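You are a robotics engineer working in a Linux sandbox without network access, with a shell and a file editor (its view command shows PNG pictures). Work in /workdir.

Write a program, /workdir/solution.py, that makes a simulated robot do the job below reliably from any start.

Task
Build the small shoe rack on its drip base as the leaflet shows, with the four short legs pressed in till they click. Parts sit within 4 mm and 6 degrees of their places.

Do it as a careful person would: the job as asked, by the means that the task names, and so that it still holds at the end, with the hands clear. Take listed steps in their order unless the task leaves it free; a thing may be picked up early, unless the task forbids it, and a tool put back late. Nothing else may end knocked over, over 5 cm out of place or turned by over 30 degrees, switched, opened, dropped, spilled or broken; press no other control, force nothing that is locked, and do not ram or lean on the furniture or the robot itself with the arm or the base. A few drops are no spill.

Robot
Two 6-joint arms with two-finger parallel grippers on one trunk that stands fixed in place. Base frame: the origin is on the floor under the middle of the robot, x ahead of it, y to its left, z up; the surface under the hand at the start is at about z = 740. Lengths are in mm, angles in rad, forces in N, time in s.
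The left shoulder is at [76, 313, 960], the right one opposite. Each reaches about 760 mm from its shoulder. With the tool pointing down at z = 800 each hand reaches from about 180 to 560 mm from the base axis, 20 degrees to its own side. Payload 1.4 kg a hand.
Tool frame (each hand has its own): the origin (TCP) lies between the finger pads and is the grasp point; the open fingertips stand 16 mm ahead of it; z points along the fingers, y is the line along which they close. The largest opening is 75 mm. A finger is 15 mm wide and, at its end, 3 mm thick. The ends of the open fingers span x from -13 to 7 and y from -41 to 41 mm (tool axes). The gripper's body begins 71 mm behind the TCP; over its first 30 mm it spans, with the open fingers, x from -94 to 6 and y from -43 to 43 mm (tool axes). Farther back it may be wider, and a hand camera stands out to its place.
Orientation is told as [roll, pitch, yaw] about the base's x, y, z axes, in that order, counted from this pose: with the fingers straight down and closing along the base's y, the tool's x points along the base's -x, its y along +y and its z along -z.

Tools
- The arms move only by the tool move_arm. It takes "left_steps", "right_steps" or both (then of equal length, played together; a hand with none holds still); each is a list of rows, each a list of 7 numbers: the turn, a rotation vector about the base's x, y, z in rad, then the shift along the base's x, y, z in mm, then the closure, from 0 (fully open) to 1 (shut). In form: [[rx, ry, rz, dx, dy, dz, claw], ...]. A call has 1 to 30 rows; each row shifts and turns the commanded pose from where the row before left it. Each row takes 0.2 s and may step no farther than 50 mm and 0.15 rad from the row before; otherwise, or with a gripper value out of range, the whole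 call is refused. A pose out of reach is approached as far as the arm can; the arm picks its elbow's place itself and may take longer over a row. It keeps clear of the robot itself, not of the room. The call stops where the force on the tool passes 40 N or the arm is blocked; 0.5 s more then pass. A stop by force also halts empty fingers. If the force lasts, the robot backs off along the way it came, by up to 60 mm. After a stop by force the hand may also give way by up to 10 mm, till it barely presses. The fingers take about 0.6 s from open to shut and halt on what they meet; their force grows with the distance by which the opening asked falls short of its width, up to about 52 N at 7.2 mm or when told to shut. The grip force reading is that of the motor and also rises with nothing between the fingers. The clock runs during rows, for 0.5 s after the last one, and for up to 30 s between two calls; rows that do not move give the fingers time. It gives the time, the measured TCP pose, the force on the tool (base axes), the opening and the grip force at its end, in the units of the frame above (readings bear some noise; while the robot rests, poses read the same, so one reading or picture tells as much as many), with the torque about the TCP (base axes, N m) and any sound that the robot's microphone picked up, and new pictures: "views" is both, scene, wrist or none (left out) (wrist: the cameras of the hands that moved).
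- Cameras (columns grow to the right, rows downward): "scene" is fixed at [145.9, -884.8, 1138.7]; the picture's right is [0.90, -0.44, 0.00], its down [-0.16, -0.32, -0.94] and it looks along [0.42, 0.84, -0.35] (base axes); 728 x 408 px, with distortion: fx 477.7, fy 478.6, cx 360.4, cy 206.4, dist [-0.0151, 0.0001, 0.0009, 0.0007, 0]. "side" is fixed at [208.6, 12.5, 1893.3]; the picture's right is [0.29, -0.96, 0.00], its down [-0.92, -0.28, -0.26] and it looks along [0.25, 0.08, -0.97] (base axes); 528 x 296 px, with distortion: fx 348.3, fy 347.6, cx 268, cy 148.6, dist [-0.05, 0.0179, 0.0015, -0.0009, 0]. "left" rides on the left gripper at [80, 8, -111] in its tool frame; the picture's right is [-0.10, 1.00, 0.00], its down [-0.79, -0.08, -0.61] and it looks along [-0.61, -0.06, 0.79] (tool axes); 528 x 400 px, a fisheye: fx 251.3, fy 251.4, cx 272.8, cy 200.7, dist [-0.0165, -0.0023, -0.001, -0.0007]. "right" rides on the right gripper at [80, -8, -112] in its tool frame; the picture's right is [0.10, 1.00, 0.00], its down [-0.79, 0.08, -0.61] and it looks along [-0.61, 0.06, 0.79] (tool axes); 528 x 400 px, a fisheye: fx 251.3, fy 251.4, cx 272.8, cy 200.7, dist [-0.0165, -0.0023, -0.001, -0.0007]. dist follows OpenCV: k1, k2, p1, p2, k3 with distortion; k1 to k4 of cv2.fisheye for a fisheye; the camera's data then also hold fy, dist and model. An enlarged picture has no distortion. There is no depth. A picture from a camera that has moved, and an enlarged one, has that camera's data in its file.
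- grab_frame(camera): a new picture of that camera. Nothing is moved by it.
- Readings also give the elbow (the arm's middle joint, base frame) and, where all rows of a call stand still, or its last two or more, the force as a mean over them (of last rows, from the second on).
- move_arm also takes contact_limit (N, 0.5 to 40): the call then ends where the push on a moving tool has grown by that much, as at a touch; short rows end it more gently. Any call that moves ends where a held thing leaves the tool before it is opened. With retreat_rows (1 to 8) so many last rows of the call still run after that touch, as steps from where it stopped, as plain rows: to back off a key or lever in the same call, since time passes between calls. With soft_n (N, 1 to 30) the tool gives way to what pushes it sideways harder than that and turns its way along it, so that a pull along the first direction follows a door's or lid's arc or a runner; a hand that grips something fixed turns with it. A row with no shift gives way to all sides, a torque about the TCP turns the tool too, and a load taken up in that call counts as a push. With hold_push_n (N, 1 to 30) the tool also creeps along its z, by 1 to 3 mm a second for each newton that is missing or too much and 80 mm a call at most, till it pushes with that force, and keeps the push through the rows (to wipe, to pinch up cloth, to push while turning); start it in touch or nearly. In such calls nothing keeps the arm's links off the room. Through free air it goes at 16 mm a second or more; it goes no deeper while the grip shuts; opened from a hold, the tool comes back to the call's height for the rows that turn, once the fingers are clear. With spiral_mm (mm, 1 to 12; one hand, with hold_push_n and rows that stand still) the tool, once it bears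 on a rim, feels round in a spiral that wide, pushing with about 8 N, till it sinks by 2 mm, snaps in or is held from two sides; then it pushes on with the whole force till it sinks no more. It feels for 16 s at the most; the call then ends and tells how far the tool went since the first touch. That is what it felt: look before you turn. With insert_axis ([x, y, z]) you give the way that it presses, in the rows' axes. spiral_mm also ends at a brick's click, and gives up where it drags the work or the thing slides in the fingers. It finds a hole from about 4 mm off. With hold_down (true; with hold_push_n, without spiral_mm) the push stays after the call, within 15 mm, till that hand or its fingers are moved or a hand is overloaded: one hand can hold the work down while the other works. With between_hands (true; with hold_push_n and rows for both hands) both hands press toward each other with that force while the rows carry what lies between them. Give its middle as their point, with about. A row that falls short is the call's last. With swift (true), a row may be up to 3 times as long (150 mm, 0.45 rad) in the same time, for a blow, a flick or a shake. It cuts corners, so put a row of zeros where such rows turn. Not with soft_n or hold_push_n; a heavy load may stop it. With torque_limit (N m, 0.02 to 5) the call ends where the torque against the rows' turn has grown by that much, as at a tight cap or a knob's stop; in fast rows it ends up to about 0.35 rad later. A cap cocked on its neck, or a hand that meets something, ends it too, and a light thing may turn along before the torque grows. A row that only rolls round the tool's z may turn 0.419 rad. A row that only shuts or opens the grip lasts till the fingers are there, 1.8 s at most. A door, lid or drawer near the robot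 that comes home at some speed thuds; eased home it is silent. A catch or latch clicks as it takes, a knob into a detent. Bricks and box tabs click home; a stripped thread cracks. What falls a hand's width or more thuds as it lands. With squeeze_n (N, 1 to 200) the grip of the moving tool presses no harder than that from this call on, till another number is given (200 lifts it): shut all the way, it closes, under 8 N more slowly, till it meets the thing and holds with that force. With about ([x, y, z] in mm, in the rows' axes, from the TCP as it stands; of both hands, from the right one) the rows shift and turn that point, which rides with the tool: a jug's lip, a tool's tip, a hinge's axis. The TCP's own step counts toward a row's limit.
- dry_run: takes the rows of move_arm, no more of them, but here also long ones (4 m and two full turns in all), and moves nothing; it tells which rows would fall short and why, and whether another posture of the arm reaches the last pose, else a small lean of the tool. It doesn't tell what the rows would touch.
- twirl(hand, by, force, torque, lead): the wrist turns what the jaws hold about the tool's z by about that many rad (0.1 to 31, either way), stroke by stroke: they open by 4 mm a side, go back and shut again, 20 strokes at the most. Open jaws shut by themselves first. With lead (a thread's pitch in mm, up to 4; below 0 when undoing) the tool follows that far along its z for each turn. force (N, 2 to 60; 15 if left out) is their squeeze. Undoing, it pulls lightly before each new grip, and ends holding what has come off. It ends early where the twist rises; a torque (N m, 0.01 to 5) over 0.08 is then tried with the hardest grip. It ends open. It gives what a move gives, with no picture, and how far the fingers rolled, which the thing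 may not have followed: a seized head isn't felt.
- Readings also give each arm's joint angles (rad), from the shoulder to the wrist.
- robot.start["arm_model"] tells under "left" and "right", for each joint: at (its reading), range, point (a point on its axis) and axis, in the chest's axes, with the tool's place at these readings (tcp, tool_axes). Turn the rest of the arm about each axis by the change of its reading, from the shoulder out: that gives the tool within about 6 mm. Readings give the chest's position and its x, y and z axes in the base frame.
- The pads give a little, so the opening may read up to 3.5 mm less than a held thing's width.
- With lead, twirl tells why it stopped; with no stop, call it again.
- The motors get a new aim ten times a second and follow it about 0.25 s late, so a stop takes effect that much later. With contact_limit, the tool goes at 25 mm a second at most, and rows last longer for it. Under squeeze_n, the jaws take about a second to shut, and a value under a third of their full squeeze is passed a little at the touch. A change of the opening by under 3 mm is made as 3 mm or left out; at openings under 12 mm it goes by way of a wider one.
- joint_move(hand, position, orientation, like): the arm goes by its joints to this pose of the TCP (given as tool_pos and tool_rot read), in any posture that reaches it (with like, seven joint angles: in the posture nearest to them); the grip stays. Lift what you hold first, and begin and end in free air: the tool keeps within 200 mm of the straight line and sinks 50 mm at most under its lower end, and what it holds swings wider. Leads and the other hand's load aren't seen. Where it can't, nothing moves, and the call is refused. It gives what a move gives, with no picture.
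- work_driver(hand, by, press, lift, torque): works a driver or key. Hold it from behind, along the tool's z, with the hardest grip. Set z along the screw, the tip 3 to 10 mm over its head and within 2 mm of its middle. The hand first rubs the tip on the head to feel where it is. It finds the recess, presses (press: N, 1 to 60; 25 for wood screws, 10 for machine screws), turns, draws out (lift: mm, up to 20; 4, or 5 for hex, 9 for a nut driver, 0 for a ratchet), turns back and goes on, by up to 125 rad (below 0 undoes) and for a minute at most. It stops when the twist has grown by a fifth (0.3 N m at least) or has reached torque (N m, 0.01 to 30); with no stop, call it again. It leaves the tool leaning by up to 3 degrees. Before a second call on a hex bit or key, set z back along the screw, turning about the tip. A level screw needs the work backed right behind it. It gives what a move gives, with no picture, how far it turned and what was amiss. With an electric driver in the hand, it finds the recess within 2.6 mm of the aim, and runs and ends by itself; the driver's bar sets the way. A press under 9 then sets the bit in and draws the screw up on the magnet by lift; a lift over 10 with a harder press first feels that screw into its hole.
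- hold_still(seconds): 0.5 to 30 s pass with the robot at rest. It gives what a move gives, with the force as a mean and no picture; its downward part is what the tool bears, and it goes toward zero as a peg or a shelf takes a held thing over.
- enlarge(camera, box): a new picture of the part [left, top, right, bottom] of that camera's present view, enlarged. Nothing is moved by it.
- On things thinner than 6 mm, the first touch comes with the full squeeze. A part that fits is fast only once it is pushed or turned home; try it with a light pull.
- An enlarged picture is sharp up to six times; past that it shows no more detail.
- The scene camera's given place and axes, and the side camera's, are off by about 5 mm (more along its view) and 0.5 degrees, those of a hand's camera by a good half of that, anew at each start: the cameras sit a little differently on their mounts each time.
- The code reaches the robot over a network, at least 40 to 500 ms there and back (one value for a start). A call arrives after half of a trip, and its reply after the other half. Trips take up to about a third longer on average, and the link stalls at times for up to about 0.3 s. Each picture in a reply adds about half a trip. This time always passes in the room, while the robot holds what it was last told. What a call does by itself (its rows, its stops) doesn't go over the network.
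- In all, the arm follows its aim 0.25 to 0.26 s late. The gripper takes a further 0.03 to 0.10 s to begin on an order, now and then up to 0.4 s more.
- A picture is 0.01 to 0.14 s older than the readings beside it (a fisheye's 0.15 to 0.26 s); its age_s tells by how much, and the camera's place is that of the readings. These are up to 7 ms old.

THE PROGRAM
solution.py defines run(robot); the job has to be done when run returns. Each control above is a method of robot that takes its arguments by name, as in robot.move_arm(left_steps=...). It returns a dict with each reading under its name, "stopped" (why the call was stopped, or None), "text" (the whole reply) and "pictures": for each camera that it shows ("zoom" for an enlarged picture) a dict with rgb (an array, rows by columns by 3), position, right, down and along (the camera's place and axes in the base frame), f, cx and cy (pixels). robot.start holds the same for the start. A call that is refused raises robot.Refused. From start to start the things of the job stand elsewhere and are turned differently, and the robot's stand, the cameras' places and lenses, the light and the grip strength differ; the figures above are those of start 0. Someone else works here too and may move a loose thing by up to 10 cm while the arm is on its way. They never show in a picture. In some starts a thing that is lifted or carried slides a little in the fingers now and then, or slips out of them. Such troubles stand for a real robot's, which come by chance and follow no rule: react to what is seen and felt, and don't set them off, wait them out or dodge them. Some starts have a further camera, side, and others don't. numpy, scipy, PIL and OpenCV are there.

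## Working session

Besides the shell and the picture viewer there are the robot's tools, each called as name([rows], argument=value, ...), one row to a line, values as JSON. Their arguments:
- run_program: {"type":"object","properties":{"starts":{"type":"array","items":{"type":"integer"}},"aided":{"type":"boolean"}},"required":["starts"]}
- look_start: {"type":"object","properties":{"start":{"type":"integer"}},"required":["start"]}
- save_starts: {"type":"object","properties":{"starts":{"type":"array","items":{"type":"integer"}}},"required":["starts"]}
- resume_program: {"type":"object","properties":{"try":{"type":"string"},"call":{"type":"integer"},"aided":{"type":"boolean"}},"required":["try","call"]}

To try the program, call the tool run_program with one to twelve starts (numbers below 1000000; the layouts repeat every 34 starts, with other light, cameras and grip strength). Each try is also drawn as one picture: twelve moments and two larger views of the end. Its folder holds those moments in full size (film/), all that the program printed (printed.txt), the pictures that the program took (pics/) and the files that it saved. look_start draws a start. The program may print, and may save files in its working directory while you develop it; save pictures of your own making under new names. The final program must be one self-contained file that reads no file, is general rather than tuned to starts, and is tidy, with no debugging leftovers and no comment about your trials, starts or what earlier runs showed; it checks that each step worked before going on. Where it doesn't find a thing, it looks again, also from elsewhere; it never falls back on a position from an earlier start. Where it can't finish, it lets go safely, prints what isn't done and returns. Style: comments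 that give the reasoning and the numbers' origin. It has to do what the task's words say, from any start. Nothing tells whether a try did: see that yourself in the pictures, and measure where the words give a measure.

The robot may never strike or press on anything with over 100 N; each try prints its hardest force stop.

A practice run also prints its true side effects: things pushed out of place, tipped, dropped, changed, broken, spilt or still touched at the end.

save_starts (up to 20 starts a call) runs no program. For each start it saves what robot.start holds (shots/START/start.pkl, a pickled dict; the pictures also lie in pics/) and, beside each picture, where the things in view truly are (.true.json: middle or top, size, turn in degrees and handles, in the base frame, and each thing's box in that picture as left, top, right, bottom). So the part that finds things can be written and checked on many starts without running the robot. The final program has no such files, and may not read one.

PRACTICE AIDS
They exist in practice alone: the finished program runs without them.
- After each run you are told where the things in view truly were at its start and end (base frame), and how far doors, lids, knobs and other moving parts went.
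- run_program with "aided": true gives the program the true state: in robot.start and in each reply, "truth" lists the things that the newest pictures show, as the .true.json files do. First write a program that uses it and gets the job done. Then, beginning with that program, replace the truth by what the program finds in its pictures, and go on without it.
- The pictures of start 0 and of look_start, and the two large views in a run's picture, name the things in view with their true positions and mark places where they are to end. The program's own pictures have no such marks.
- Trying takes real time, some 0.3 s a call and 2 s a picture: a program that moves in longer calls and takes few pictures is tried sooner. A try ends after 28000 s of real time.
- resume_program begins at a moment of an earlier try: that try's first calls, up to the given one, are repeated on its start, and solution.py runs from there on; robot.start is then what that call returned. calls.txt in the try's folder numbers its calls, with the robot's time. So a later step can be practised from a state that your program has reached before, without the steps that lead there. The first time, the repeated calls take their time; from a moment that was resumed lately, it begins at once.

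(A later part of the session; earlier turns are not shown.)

View /workdir/tmp/a.png

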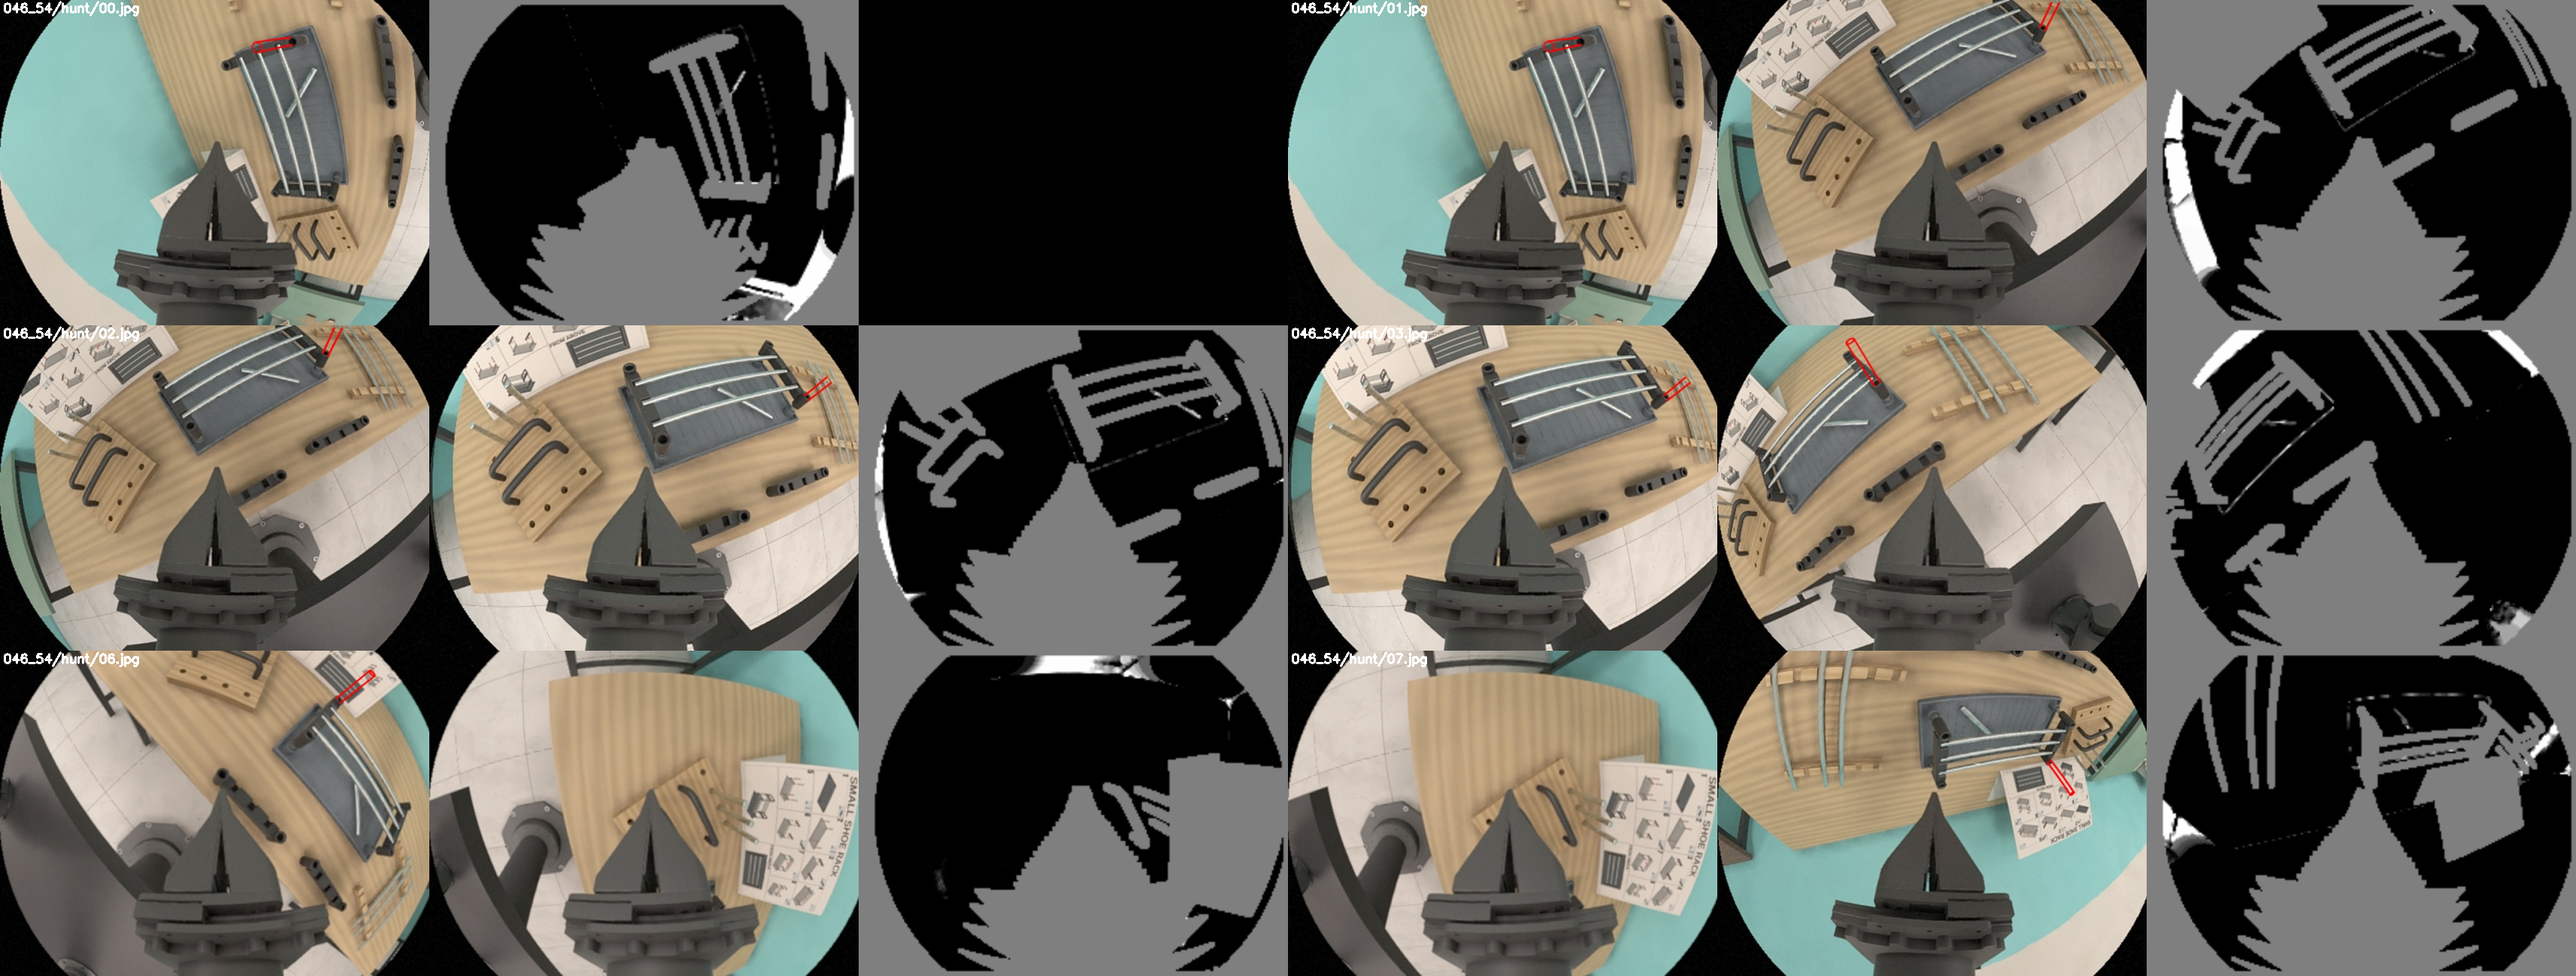

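```bash
cd /workdir && cat tmp/t61.py; sed -n 20,82p dev/hooks.py | cut -c1-250; sed -n 101,109p dev/hooks.py | cut -c1-250; for d in runs/*/hunt; do echo -n "$(basename $(dirname $d)):$(ls $d | wc -l) "; done
```

```text
import sys;sys.path.insert(0,'/workdir/dev')
from replay import *
out=[]
for d in sorted(glob.glob('/workdir/runs/03[0-6]_start*')):
    if not os.path.exists(d+'/printed.txt'): continue
    for l in open(d+'/printed.txt'):
        m=re.search(r'look(\d+) x(\d+)',l)
        if not m: continue
        n=int(m[1])
        f=f'{d}/ov/{n:03d}.pkl'
        if not os.path.exists(f): continue
        r=pickle.load(open(f,'rb'))
        heldbar=[x['held'] for x in r['arms'] if x['held'] is not None and r['things'][x['held']][0]=='bar']
        foc=re.findall(r' (\w+):[-\d.]+\[',l)
        if heldbar: mode='held'
        elif foc[:1]==['bar'] and len(foc)==2: mode='pick'
        elif len(foc)==4 and foc[2]=='bar': mode='placed'
        elif foc==['bar','bar','base'] and 'held' in l: mode='rod'
        else: continue
        class J: pass
        job=Job.__new__(Job);job.surveyed=True
        B=[Body(k,SHAPES.get(k) or block_shape(([0,0,-9],[1,1,-8])),None,T,sg) for k,T,p,sg in r['things']]
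        hands=[Body('hand',HandShape(x['width']),None,x['hand']) for x in r['arms']]
        eyes=[Body('eye',None,h,x['eye']) for h,x in zip(hands,r['arms'])]
        V=[]
        for k,p in r['pics']:
            p={**p,'rgb':cv2.imdecode(p['rgb'],1)}
            if not hasattr(eyes[k],'wood'):
                s=os.path.basename(d);eyes[k].wood=wood_tones(start_of(s)['pictures'][['left','right'][k]])
            V.append(View(p,eyes[k],lambda:hands+[b for b in B if b.kind not in('rest','unknown')]))
        if mode=='held': bar=B[heldbar[0]]
        else:
            h=hands[r['pics'][0][0]].pose[:3,3];bar=min((b for b in B if b.kind=='bar'),key=lambda b:norm(b.pose[:3,3]+[0,0,50]-h))
        W=[];job.note_face=lambda b,w:W.append(w)
        if len(V)>int(m[2]): continue
        if mode!='pick': bar.parent=Body('x')
        t0=time.process_time();job.face_bar(bar,V);w=W[0]
        print(os.path.basename(d),n,mode,len(V),round(w[0]-w[1:].max()),np.round(w),round(time.process_time()-t0,1),flush=True)
def hook(cls,name):
    def deco(g):
        f=getattr(cls,name);setattr(cls,name,lambda self,*a,**k:g(f,self,*a,**k))
    return deco
V=[]
@hook(Table,'picture')
def _(f,self,arm,points=None):
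    v=f(self,arm,points);V.append(v);return v
def fmt(v): return '['+' '.join(f'{x:.1f}' for x in v)+']'
def record(self,**more):
    S['n']+=1;os.makedirs('ov',exist_ok=True);idx={b:i for i,b in enumerate(self.things)}
    pickle.dump(dict(arms=[dict(side=a.side,hand=a.pose,eye=a.eye.rel,width=a.width,q=a.q,held=idx.get(a.held),grip=a.grip.rel,sigma=a.hand.sigma,looks=list(a.calibration.looks)) for a in self.arms],
        things=[(b.kind,b.pose,idx.get(b.parent),b.sigma) for b in self.things],pics=[(int(v.eye is self.arms[1].eye),{**v.lens,'rgb':cv2.imencode('.png',v.lens['rgb'])[1]}) for v in V],**more),open(f"ov/{S['n']:03d}.pkl",'wb'))
    for i,v in enumerate(V): cv2.imwrite(f"ov/{S['n']:03d}_{i}.jpg",overlay(v,self.things,1.5 if v.model else 1.1),[cv2.IMWRITE_JPEG_QUALITY,90])
    V.clear()
@hook(Table,'look')
def _(f,self,arms,focus=(),*a,**k):
    P=[x.pose.copy() for x in arms];before={b:b.pose.copy() for b in list(focus)+[self.base]};t0=time.process_time()
    r=f(self,arms,focus,*a,**k);n=len(V);record(self,before=P)
    print(f"  [{S['calls']}] look{S['n']} x{n}",*[x.side[0]+fmt(way(T,x.pose)*D6) for x,T in zip(arms,P)],' '.join(f"{b.kind}:{r.get(b,-1):.2f}{fmt(untwist(inv(T)@b.pose)*D6)}" for b,T in before.items()),
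          *[f"held {r.get(x.held,-1):.2f}{fmt(untwist(x.grip.rel)*D6)}" for x in self.arms if x.held],f'{time.process_time()-t0:.1f}s',flush=True)
    return r
@hook(Table,'go_look')
def _(f,self,*a,**k):
    arm=f(self,*a,**k);S['P']=arm.pose.copy();return arm
@hook(Table,'fit')
def _(f,self,arms,*a,**k):
    r=f(self,arms,*a,**k);P=S.pop('P',None)
    if P is not None:
        record(self,before=[P]);print(f"  [{S['calls']}] scout{S['n']}",arms[0].side[0],fmt(way(P,arms[0].pose)*D6),'known',[b.kind for b in self.roots()],f'cpu {time.process_time():.0f}',flush=True)
    return r
@hook(Table,'confirm')
def _(f,self,family,T,*a):
    print('  lead',family[0].kind,T[:2,3].round(),f'{yaw_of(T)/DEG:.0f}');return f(self,family,T,*a)
Table.note_find=lambda self,b,score,hit,total,worst:print(f"      find {b.kind} {score if isinstance(score,str) else round(float(score),2)} {b.pose[:2,3].round()} {yaw_of(b.pose)/DEG:.0f} hit {hit:.0f}/{total:.0f} worst {worst:.2f}")
def compare(job):
    T=[b for b in truth_things(start_number()) if b.parent is None]
    for b in job.things:
        if b.parent is None and b.kind in('base','bar','holder','rest','leaflet'):
            t=min((t for t in T if t.kind==b.kind),key=lambda t:norm(t.pose[:3,3]-b.pose[:3,3]));print('   vs truth',b.kind,fmt((b.pose-t.pose)[:2,3]),f'{wrap(yaw_of(b.pose)-yaw_of(t.pose),np.pi if b.kind in("base","rest") else 2*np.pi)/DEG:.1f}')
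@hook(Arm,'line')
def _(f,self,T,*a,**k):
    f(self,T,*a,**k);r=self.reply
    print(f"    [{S['calls']}] line {self.side[0]}",fmt(T[:3,3]),'err',fmt(way(T,self.pose)*D6),'F',np.round(r[self.side+'_ft_force'],0),k.get('force',''))
@hook(Arm,'shake')
def _(f,self,T,*a,**k):
    f(self,T,*a,**k);r=self.reply
    print(f"    [{S['calls']}] shake {self.side[0]}",fmt(T[:3,3]),'err',fmt(way(T,self.pose)*D6),'F',np.round(r[self.side+'_ft_force'],0),a)
@hook(Arm,'relax')
def _(f,self):
    P=self.pose.copy();b=self.bias;f(self);print(f"    [{S['calls']}] relax {self.side[0]}",fmt(way(P,self.pose)*D6),'bias',fmt(b*D6),'F',np.round(self.reply[self.side+'_ft_force'],0))
@hook(Arm,'set_opening')
def _(f,self,o):
    P=self.pose.copy();f(self,o);print(f"    [{S['calls']}] open {self.side[0]} {o:.0f} -> {self.width}",fmt(way(P,self.pose)*D6))
@hook(Table,'go')
def _(f,self,arm,T,*a,**k):
    f(self,arm,T,*a,**k);print(f"    [{S['calls']}] go {arm.side[0]}",fmt(T[:3,3]),'err',fmt(way(T,arm.pose)*D6),'q',arm.q,'t',S['t'])
def start_number(): return int(os.getcwd().split('start')[-1])
def checkpoint(job):
    os.makedirs('ck',exist_ok=True)
    r=job.robot;keep=[(a,a.reply,a.view) for a in job.arms];job.__dict__.pop('views',None);lo=job.lookouts
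    job.robot=job.lookouts=None
    for a in job.arms: a.robot=None;a.reply={k:x for k,x in a.reply.items() if k!='pictures'};a.view=View(a.view.lens,a.eye)
@hook(Job,'recover')
def _(f,self,trouble):
    self.pending=(type(trouble).__name__,getattr(trouble,'body',None));checkpoint(self);self.pending=None;return f(self,trouble)
def _nh(self,part,maps,views,agreed,lead):
    (h,t)=tally(views,[part]);print(f"   hunt {part.kind} at {fmt(part.pose[:3,3])} z{fmt(part.pose[:3,2])} y{fmt(part.pose[:3,1])} hit {h:.0f}/{t:.0f} agreed {agreed} lead {lead:.0f} cpu {time.process_time():.0f}",flush=True)
    os.makedirs('hunt',exist_ok=True);n=len(glob.glob('hunt/*.jpg'))
    ims=[overlay(v,[part],1.3) for v in views[-2:]]+[cv2.resize(cv2.cvtColor(((maps[-1][1]+1)*127).astype(np.uint8),cv2.COLOR_GRAY2BGR),None,fx=2.6,fy=2.6)]
    mont(ims,3,f'hunt/{n:02d}.jpg')
Table.note_hunt=_nh
034_start11:21 034_start19:16 034_start3:3 034_start43:19 036_start37:38 036_start46:4 036_start48:5 036_start50:28 037_start46:31 038_start46:7 039_start48:6 040_start48:3 045_start20:7 045_start22:29 045_start24:51 045_start27:7 045_start29:36 045_start30:26 045_start33:38 046_start54:26 
```

```bash
cd /workdir && sed -n '41,/^def scan/p' src/c_vision.py
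```

```text
def ramp(x, zero, one):
    return np.clip((x - zero) / (one - zero), 0, 1)


def tones(image):
    """Brightness and coolness (blue over red) of each pixel, as logarithms: light and colour cast only add to them."""
    colour = np.log(image + 6)
    return colour.mean(2), colour[..., 2] - colour[..., 0]


def wood_tones(picture):
    """The tones of the table in a camera. It is 0.45 warmer than the gripper, which fills the picture's foot."""
    bright, cool = tones(cv2.blur(picture["rgb"].astype(np.float32), (3, 3)))
    black, neutral = (np.median(tone[345:398, 225:320]) for tone in (bright, cool))
    wood = bright[(cool < neutral - 0.35) & (bright > black)]
    return np.median(wood) if len(wood) > 3000 else black + 0.8, neutral - 0.45


class View:
    """One picture and the body that stands for its camera. `screens` gives the bodies that may hide things
    from it, and `known` the outline (a convex hull) of the part of the table on which all things are known."""
    NOISE = 1.2   # grey levels per pixel: weaker slopes are the camera's noise
    GRAIN = 3.0   # and on wood, so much more is its grain
    CLEAR = 4.0   # a slope of this size counts as half a sure edge

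    def __init__(self, picture, eye, screens=list, known=list):
        self.lens, self.eye, self.screens, self.known = picture, eye, screens, known
        self.image = cv2.GaussianBlur(picture["rgb"].astype(np.float32), (0, 0), 0.7)
        self.bright, self.cool = (tone - np.float32(wood) for tone, wood in zip(tones(self.image), eye.wood))
        # +1 on wood, -1 on all else, 0 where that can't be told: wood in shade looks like its mirror image in
        # the black parts' sides, and where the picture is burnt out it has no colour.
        warm = 2 * ramp(self.cool + 0.1 * ramp(self.bright, -0.6, -1.1), 0.28, 0.12) - 1
        self.wood = np.clip(warm, ramp(self.image[..., 0], 235, 250) - 1, ramp(self.bright, -0.65, -0.25))
        self.model, self.bend = picture.get("model"), np.r_[picture.get("dist", [])[::-1], 1]
        self.focal = np.array([picture["f"], picture.get("fy", picture["f"])])
        self.middle = np.array([picture["cx"], picture["cy"]])
        self.size = np.array(self.image.shape[1::-1])
        self.maps = {}

    def pixels(self, c):
        """Pixel places of points given in the camera's axes."""
        if self.model == "fisheye":
            off = np.hypot(c[..., 0], c[..., 1]) + 1e-9
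            angle = np.arctan2(off, c[..., 2])
            flat = c[..., :2] * (angle * np.polyval(self.bend, angle**2) / off)[..., None]
        else:
            flat = c[..., :2] / np.maximum(c[..., 2:], 1e-3)
        return flat * self.focal + self.middle

    def rays(self, pixels):
        flat = (pixels - self.middle) / self.focal
        if self.model != "fisheye":
            return unit(np.c_[flat, np.ones(len(flat))])
        angle = bent = norm(flat) + 1e-9
        for _ in range(5):
            angle = bent / np.polyval(self.bend, angle**2)
        return np.c_[flat * (np.sin(angle) / bent)[:, None], np.cos(angle)]

    def shows(self, c, pixels, border=3):
        inside = ((pixels > border) & (pixels < self.size - 1 - border)).all(-1) & (c[..., 2] > 10)
        if self.model == "fisheye":  # outside about 1.03 focal lengths the picture is black
            inside &= norm((pixels - self.middle) / self.focal) < 1.02
        return inside

    def sees(self, points, but=()):
        """Which of these points the picture shows. The bodies in `but` count as clear."""
        eye = self.eye.pose
        c = apply(inv(eye), points)
        seen = self.shows(c, self.pixels(c))
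        seen[seen] = ~hidden(eye[:3, 3], points[seen], [b for b in self.screens() if b not in but])
        return seen

    def table_points(self, pixels):
        """Where the pixels' rays meet the table top, or else points far out along them."""
        eye = self.eye.pose
        rays = self.rays(pixels) @ eye[:3, :3].T
        return eye[:3, 3] + rays * (eye[2, 3] - TABLE - 1) / np.maximum(-rays[:, 2:], 0.02)

    def expected(self, pixels):
        """+1 where the bare table should show, -1 where a thing that can't look like wood should, else 0."""
        points, screens, known = self.table_points(pixels), self.screens(), self.known()
        plain = [b for b in screens if b.kind in ("base", "bar", "handle", "card")]
        sure = ~hidden(self.eye.pose[:3, 3], points, [b for b in screens if b not in plain])
        result = np.zeros(len(points))
        if len(known):
            result[sure] = (np.c_[points[sure, :2], np.ones(sure.sum())] @ known.T).max(1) < 0
        result[np.flatnonzero(sure)[hidden(self.eye.pose[:3, 3], points[sure], plain)]] = -1
        return result

    def edges_across(self, pixels, normals, sides, reach):
        """Offsets (px) and sureness of the clearest edges along each normal that have the expected stuff on
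        their two sides, and for each whole offset how much the stuff there is at odds with that."""
        steps = np.arange(-reach - 3, reach + 4)[None, :, None]
        line = (pixels[:, None] + steps * normals[:, None]).astype(np.float32)
        along = (normals[:, ::-1] * [-1, 1])[:, None].astype(np.float32)
        colour = sum(cv2.remap(self.image, line + k * along, None, cv2.INTER_LINEAR, borderMode=cv2.BORDER_REPLICATE)
                     for k in (-2, -1, 0, 1, 2)) / 5
        wood = cv2.remap(self.wood, line, None, cv2.INTER_LINEAR)
        odds = np.maximum(np.maximum(-sides[:, :1] * wood[:, :-6], -sides[:, 1:] * wood[:, 6:]), 0)
        slope = norm(colour[:, 3:-1] - colour[:, 1:-3]) / 2
        a, b, c = slope[:, :-2], slope[:, 1:-1], slope[:, 2:]
        noise = self.NOISE + self.GRAIN * np.maximum(np.minimum(wood[:, :-6], wood[:, 6:]), 0)
        peak = np.where((b >= a) & (b > c), np.maximum(b - noise, 0), 0)
        sure = peak / (peak + self.CLEAR) * (1 - 0.85 * odds)
        offset = np.arange(-reach, reach + 1) + 0.5 * (a - c) / np.minimum(a - 2 * b + c, -1e-6)
        best = np.argsort(-sure, 1)[:, :3 + reach // 5]
        sure = np.take_along_axis(sure, best, 1)
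        return np.take_along_axis(offset, best, 1) * (sure > 0), sure, odds

    def edge_score(self, pixels, normals, sides, blur):
        """How much of an edge across these normals, with these sides, lies within about `blur` px of these places."""
        if blur not in self.maps:
            gx, gy = (cv2.Sobel(self.image, -1, *d, scale=1 / 8) for d in ((1, 0), (0, 1)))
            xx, xy, yy = (gx * gx).sum(2), (gx * gy).sum(2), (gy * gy).sum(2)
            noise = self.NOISE + self.GRAIN * np.maximum(cv2.erode(self.wood, np.ones((5, 5))), 0)
            way, slope = 0.5 * np.arctan2(2 * xy, xx - yy), np.maximum(np.sqrt(xx + yy) - noise, 0)
            sure = slope / (slope + 2 * self.CLEAR)
            disc = cv2.getStructuringElement(cv2.MORPH_ELLIPSE, (2 * (blur // 2) + 1,) * 2)
            self.maps[blur] = np.array([cv2.GaussianBlur(cv2.dilate(
                sure * np.maximum(np.cos(2 * (way - k * np.pi / 8)), 0) ** 4, disc), (0, 0), blur / 2)
                for k in range(8)], np.float32)
        way = np.round(np.arctan2(normals[..., 1], normals[..., 0]) * 8 / np.pi).astype(int) % 8
        at, *beside = (np.clip(pixels + 0.5 + k * normals, 0, self.size - 1).astype(int) for k in (0, -4, 4))
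        odds = np.maximum(*(-side * self.wood[p[..., 1], p[..., 0]] for side, p in zip(sides.T, beside)))
        return self.maps[blur][way, at[..., 1], at[..., 0]] - 0.4 * np.maximum(odds, 0)


class Samples:
    """The edge samples of some bodies that a view should show, with all hidden ones left out."""

    def __init__(self, view, bodies):
        self.view, self.bodies = view, bodies
        eye, parts = view.eye.pose, []
        for body in bodies:
            T = body.pose
            place = body.shape.outline(apply(inv(T), eye[:3, 3]))
            # Little shows of a part in the other hand, but that little is what the look is for.
            stress = 2 if body.chain()[-1].kind == "hand" and body.chain()[-1] is not view.eye.parent else 1
            parts.append(np.c_[apply(T, place), body.shape.edges[:, 3:6] @ T[:3, :3].T, place,
                               body.shape.edges[:, 7:] * [1, stress], np.full(len(place), len(parts))])
        rows = np.concatenate(parts)
        rows = rows[view.sees(rows[:, :3])]
        c = apply(inv(eye), rows[:, :3])
        self.owner, self.pixels = rows[:, 11].astype(int), view.pixels(c)
        self.parts = [(bodies[k], rows[self.owner == k, 6:9]) for k in np.unique(self.owner)]
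        along = (view.pixels(c + 0.05 * rows[:, 3:6] @ eye[:3, :3]) - self.pixels) / 0.05
        # Offsets are counted in steps across the edge: a pixel, or half a millimetre, to which the shapes hold.
        step = np.clip(0.5 * view.focal[0] / norm(c), 1, 2.5)[:, None]
        self.normals = unit(along)[:, ::-1] * [-1, 1] * step
        self.across = self.normals / step**2
        self.sides = view.expected((self.pixels[:, None] + [[-3], [3]] * self.normals[:, None]).reshape(-1, 2)).reshape(-1, 2)
        # Samples closer together than 5 px see the same piece of edge and share its weight. Amid many edges,
        # meeting one says less.
        crowd = np.minimum(3 * self.edges(self.pixels, 15)[1], 1).sum(1) if len(rows) else 1
        self.weight = rows[:, 10] * np.minimum(norm(along) * rows[:, 9] / 5, 1) / np.maximum(crowd / 2.5, 1)

    def edges(self, pixels, reach, keep=slice(None)):
        return self.view.edges_across(pixels[keep], self.normals[keep], self.sides[keep], reach)

    def places(self):
        """The samples' places as the bodies are now: in the room, in the camera's axes and in the picture."""
        world = np.concatenate([apply(body.pose, part) for body, part in self.parts])
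        c = apply(inv(self.view.eye.pose), world)
        return world, c, self.view.pixels(c)

    def motion(self, free):
        """Pixel places now, and their change with the twists of the free bodies (n x 2 x 6 each)."""
        world, c, pixels = self.places()
        by_shift = (self.view.pixels(c + 0.01 * self.view.eye.pose[:3, None, :3]) - pixels).transpose(1, 2, 0) / 0.01
        by_turn, blocks = np.cross(world[:, None], by_shift), []
        for body in free:
            T = body.pose
            rides = np.array([body in b.chain() for b in self.bodies], float)[self.owner]
            sign = (rides - (body in self.view.eye.chain()))[:, None, None]
            blocks.append(sign * body.sigma * np.concatenate(
                [by_shift @ T[:3, :3], by_turn @ T[:3, :3] + by_shift @ np.cross(T[:3, 3], T[:3, :3].T).T], 2))
        return pixels, np.concatenate(blocks, 2)


def strain(free):
    """How far the bodies lie from their homes, in standard deviations."""
    return np.concatenate([untwist(inv(b.home) @ b.rel) / np.where(b.sigma > 0, b.sigma, np.inf) for b in free])


def nudge(free, step):
    for body, part in zip(free, step.reshape(-1, 6)):
        body.rel = body.rel @ twist(part * body.sigma)


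def refine(sets, free, reach, widths):
    """Gauss-Newton steps that draw each sample to the edges near it, with a shrinking catch width (px).

    Returns the information matrix of the free twists, in units of their standard deviations.
    """
    found = []
    for s in sets:
        pixels = s.places()[2]
        found.append((pixels, *s.edges(pixels, reach)[:2]))
    for width in widths:
        H, g = np.eye(6 * len(free)), -strain(free)
        for s, (start, offset, sure) in zip(sets, found):
            pixels, J = s.motion(free)
            J = (J * s.across[:, :, None]).sum(1)
            miss = offset - ((pixels - start) * s.across).sum(1)[:, None]
            pull = sure * np.exp(-0.5 * (miss / width) ** 2)
            total = pull.sum(1) + 0.05
            weight = TRUST * s.weight * pull.max(1) / max(width, 1.0)
            H += J.T @ (J * weight[:, None])
            g += J.T @ (weight * (pull * miss).sum(1) / total)
        nudge(free, np.linalg.solve(H, g))
    return H


def agreement(sets, within=1.0):
    """For each body: the weight of its samples that lie on an edge, and the weight of all of them."""
    result = {}
    for s in sets:
        offset, sure, odds = s.edges(s.places()[2], 2)
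        hit = ((np.minimum(3 * sure, 1) * np.exp(-0.5 * (offset / within) ** 2)).max(1) - ODDS * odds[:, 2]) * s.weight
        both = np.stack([np.bincount(s.owner, part, len(s.bodies)) for part in (hit, s.weight)], 1)
        for k, body in enumerate(s.bodies):
            result[body] = result.get(body, 0) + both[k]
    return result


def tally(views, bodies):
    """The weight of all the bodies' samples that lie on an edge, and the weight of all of them."""
    return sum(agreement(samples(views, bodies)).values(), np.zeros(2))


def search(samples, free, tries=3, blur=3, limit=3.0):
    """Starting points for a fit: the best places on a grid over the three ways in which the free
    bodies, within `limit` standard deviations, move the samples the most."""
    pixels, J = samples.motion(free)
    keep = np.argsort(-samples.weight * np.random.default_rng(0).random(len(pixels)))[:350]
    pixels, J, normals, sides, weight = (part[keep] for part in (pixels, J, samples.normals, samples.sides, samples.weight))
    across = (J * unit(normals)[:, :, None]).sum(1) * np.sqrt(weight / weight.sum())[:, None]
    size, ways = np.linalg.svd(across, full_matrices=False)[1:]
    counts = np.minimum(np.ceil(limit * size[:3] / (0.6 * blur)), [20, 16, 6]).astype(int)
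    grid = np.array(list(itertools.product(*(np.linspace(-limit, limit, 2 * n + 1) * (n > 0) for n in counts))))
    grid = grid[norm(grid) <= limit * 1.1]
    moves = (J @ ways[:3].T).astype(np.float32)
    score = np.concatenate([
        samples.view.edge_score(pixels + np.einsum("nij,gj->gni", moves, part), normals, sides, blur) @ weight
        for part in np.array_split(grid, 1 + len(grid) // 1000)])
    score -= 0.015 * (grid**2).sum(1) * abs(score.max())
    starts = []
    for _ in range(min(tries, len(grid))):
        best = grid[score.argmax()]
        starts.append(best @ ways[:3])
        score[norm((grid - best) * size[:3]) < 1.5 * blur] = -np.inf
    return starts


def surprise(strains):
    """What it costs a fit to lie so far from the homes. Now and then a thing is far off, so it grows slowly."""
    return 10 * np.log1p((strains.reshape(strains.shape[:-1] + (-1, 6)) ** 2).sum(-1) / 6).sum(-1)


def scatter(sets, free, catch, keep_best, count=160):
    """Parallel edges can hold a fit in a wrong place. This starts many fits at once, on a linear model,
    and gives the steps to the best few results. They start about `catch` px around the present place;
    with two cameras, most of them along the ways that one of the two can't tell."""
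    rng, parts, reach = np.random.default_rng(0), [], 10 + 2 * catch
    for s in sets:
        pixels, J = s.motion(free)
        keep = np.argsort(-s.weight * rng.random(len(pixels)))[:300]
        parts.append(((J * s.across[:, :, None]).sum(1)[keep], *s.edges(pixels, reach, keep),
                      s.weight[keep] * s.weight.sum() / s.weight[keep].sum(), np.full(len(keep), s.view.eye is sets[0].view.eye)))
    J, offset, sure, odds, weight, first = (np.concatenate(part).astype(np.float32) for part in zip(*parts))
    offset, sure = (np.ascontiguousarray(part.T[:, None]) for part in (offset, sure))
    table = np.arange(-reach, reach + 0.1, 0.5, dtype=np.float32)[:, None]
    now, one, rows = strain(free), np.eye(6 * len(free)), np.arange(len(J))
    scale = J.T @ (J * weight[:, None]) / weight.sum()
    held = [0] + [J.T @ (J * (weight * part)[:, None]) / 100 for part in (first, 1 - first) if not first.all()]
    steps = np.concatenate([rng.normal(size=(count // len(held), len(one)))
                            @ np.linalg.cholesky(np.linalg.inv(one / 1.8**2 + scale / catch**2 + H)).T for H in held])
    steps *= np.linspace(0, 1, len(steps))[rng.permutation(len(steps)), None] ** 0.3
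    for width in (0.6 * catch, 0.4 * catch, 2.2, 1.6, 1.2, 1.0, 1.0, None):
        moves = (steps @ J.T).astype(np.float32)
        # What each sample earns, and where it is drawn to, is tabled by its move in half pixels.
        pull = np.minimum(3 * sure, 1) * np.exp(-0.5 * ((offset - table) / (width or 1.0)) ** 2)
        at = np.clip(2 * (moves + reach) + 0.5, 0, 4 * reach).astype(int)
        hold = weight * pull.max(0)[at, rows]
        if width:
            hold *= TRUST / width
            g = (hold * (((pull * offset).sum(0) / (pull.sum(0) + 1e-6))[at, rows] - moves)) @ J - now - steps
            steps = steps + np.linalg.solve(one + (J.T * hold[:, None]) @ J, g[..., None])[..., 0]
    score, best = hold.sum(1) - ODDS * odds[rows, at // 2] @ weight - surprise(now + steps), []
    while len(best) < keep_best and np.isfinite(score).any():
        best.append(steps[score.argmax()])
        score[(((steps - best[-1]) @ scale) * (steps - best[-1])).sum(1) < 1.0] = -np.inf
    return best


def samples(views, bodies, free=None):
    """With `free`, only the samples that those bodies move in the picture."""
    sets = []
    for view in views:
        shown = [b for b in bodies if not free or any((f in b.chain()) != (f in view.eye.chain()) for f in free)]
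        sets += [Samples(view, shown)] if shown else []
    return [s for s in sets if len(s.weight) > 5]


def merit(sets, free):
    return sum(hit for hit, _ in agreement(sets).values()) - surprise(strain(free))


def take_best(sets, free, steps, reach, widths):
    """Fits the free bodies from each of these starting steps, and leaves them at the best result."""
    begin, results = [b.rel for b in free], []
    for step in steps:
        nudge(free, step)
        refine(sets, free, reach, widths)
        results.append((merit(sets, free), [b.rel for b in free]))
        for body, rel in zip(free, begin):
            body.rel = rel
    for body, rel in zip(free, max(results, key=lambda r: r[0])[1]):
        body.rel = rel


def locate(views, bodies, free, tries=3, blur=3, rounds=1, catch=5):
    """Moves the free bodies so that the edges of `bodies` fit the views. Returns the information matrix."""
    seen, stay = samples(views, bodies, free), [np.zeros(6 * len(free))]
    if seen and tries:
        starts = [start for s in seen if s.weight.sum() > 0.1 * max(s.weight.sum() for s in seen)
                  for start in search(s, free, tries, blur)]
        take_best(seen, free, stay + [-strain(free)] + starts + scatter(seen, free, 3 * blur, 2), 2 * blur + 1,
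                  (blur, 0.8 * blur, 0.6 * blur, 0.4 * blur, 1.0))
        seen = samples(views, bodies, free)
    for _ in range(rounds if seen else 0):
        take_best(seen, free, stay + scatter(seen, free, catch, 3), 4, (1.5, 1.2, 1.0))
    return refine(seen, free, 3, (1.2, 1.0, 0.8, 0.8))


# ------------------------------------------------------------------------------------------------
# Finding: a thing that stands anywhere on the table is first sought by its colour.
# ------------------------------------------------------------------------------------------------
STUFF = {"base": 0, "bar": 1, "handle": 1, "rod": 2, "card": 3}  # blue, black, steel, white; upright steel mirrors wood
CELL = 4.0  # mm between the places that are tried
WHOLE_TABLE = np.array([[170, -660], [960, 660]])  # what the hands can reach of it, and a little more


def stuff_map(view, stuff, but=()):
    """Whether each pixel looks like that stuff (+1) or not (-1); 0 where a known thing shows.

    Light and colour cast vary, so colours are taken as log ratios to the table's wood, the warmest stuff
    there. On that scale paper is 0.4 brighter, the base 0.35 darker and black parts 1.1; grey is 0.4 to 0.5
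    cooler and the base 0.6.
    """
    (width, height), bright, cool = view.size, view.bright, view.cool
    floor = view.table_points(np.mgrid[1:height:3, 1:width:3][::-1].reshape(2, -1).T)
    free = view.sees(floor, but) & (floor[:, 2] < TABLE + 2)
    table = np.c_[bright[1::3, 1::3].ravel(), cool[1::3, 1::3].ravel()][free & (norm(floor[:, :2] - [560, 0]) < 480)]
    if len(table) < 100:
        return np.zeros((height, width), np.float32)
    wood = np.median(table[table[:, 1] < np.median(table[:, 1])], 0)
    black, grey = np.clip((wood[0] - bright - 0.4) / 0.4, 0, 1), np.clip((cool - wood[1] - 0.12) / 0.25, 0, 1)
    dim, light = np.clip((wood[0] - bright + 0.2) / 0.2, 0, 1), np.clip((bright - wood[0]) / 0.3, -1, 1)
    like = (grey * (1 - black / 2) * dim, black, grey * (1 - black), (1 + grey * light) / 2)[stuff]
    free = cv2.resize(free.reshape(len(range(1, height, 3)), -1).astype(np.float32), (width, height))
    return ((2 * like - 1) * free).astype(np.float32)


def evenly(points, count):
    """So many of the points, evenly spread, so that a thing's ends get their share."""
    chosen, apart = [], np.full(len(points), np.inf)
    for _ in range(count):
        chosen.append(points[apart.argmax()])
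        apart = np.minimum(apart, norm(points - chosen[-1]))
    return np.array(chosen)


def marks(bodies):
    """Points inside the bodies and just beside them, on a few levels: x, y, z, weight."""
    if bodies[0].kind == "card":  # the white around its dark picture, and that picture
        white = [[0, y, z] for y in range(-66, 67, 12) for z in (-40, 58)]
        white += [[0, y, z] for y in (-90, -76, 76, 90) for z in (-26, 8, 26)]
        dark = [[0, y, z] for y in range(-56, 57, 16) for z in (-26, 8, 26)]
        return np.concatenate([np.c_[apply(bodies[0].pose, part), np.full(len(part), sign / len(part) / 2)]
                               for part, sign in ((white, 1), (dark, -1))])
    rng, rows = np.random.default_rng(0), []
    corners = np.concatenate([body.corners() for body in bodies])
    points = rng.uniform(corners.min(0) - [18, 18, 0], corners.max(0) + [18, 18, 0], (12000, 3))

    def gaps():
        return np.min([b.shape.distance(apply(inv(b.pose), points)) for b in bodies], 0)

    points[:, 2] = rng.choice(np.percentile(points[gaps() < -2, 2], [20, 50, 80]), len(points))
    gap = gaps()
    for part, sign in ((points[gap < -2], 1), (points[(gap > 8) & (gap < 18)], -1)):
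        chosen = evenly(part, 40 + 10 * len(bodies))
        rows.append(np.c_[chosen, np.full(len(chosen), sign / len(chosen) / 2)])
    return np.concatenate(rows)


def scan(view, family, region, count):
```

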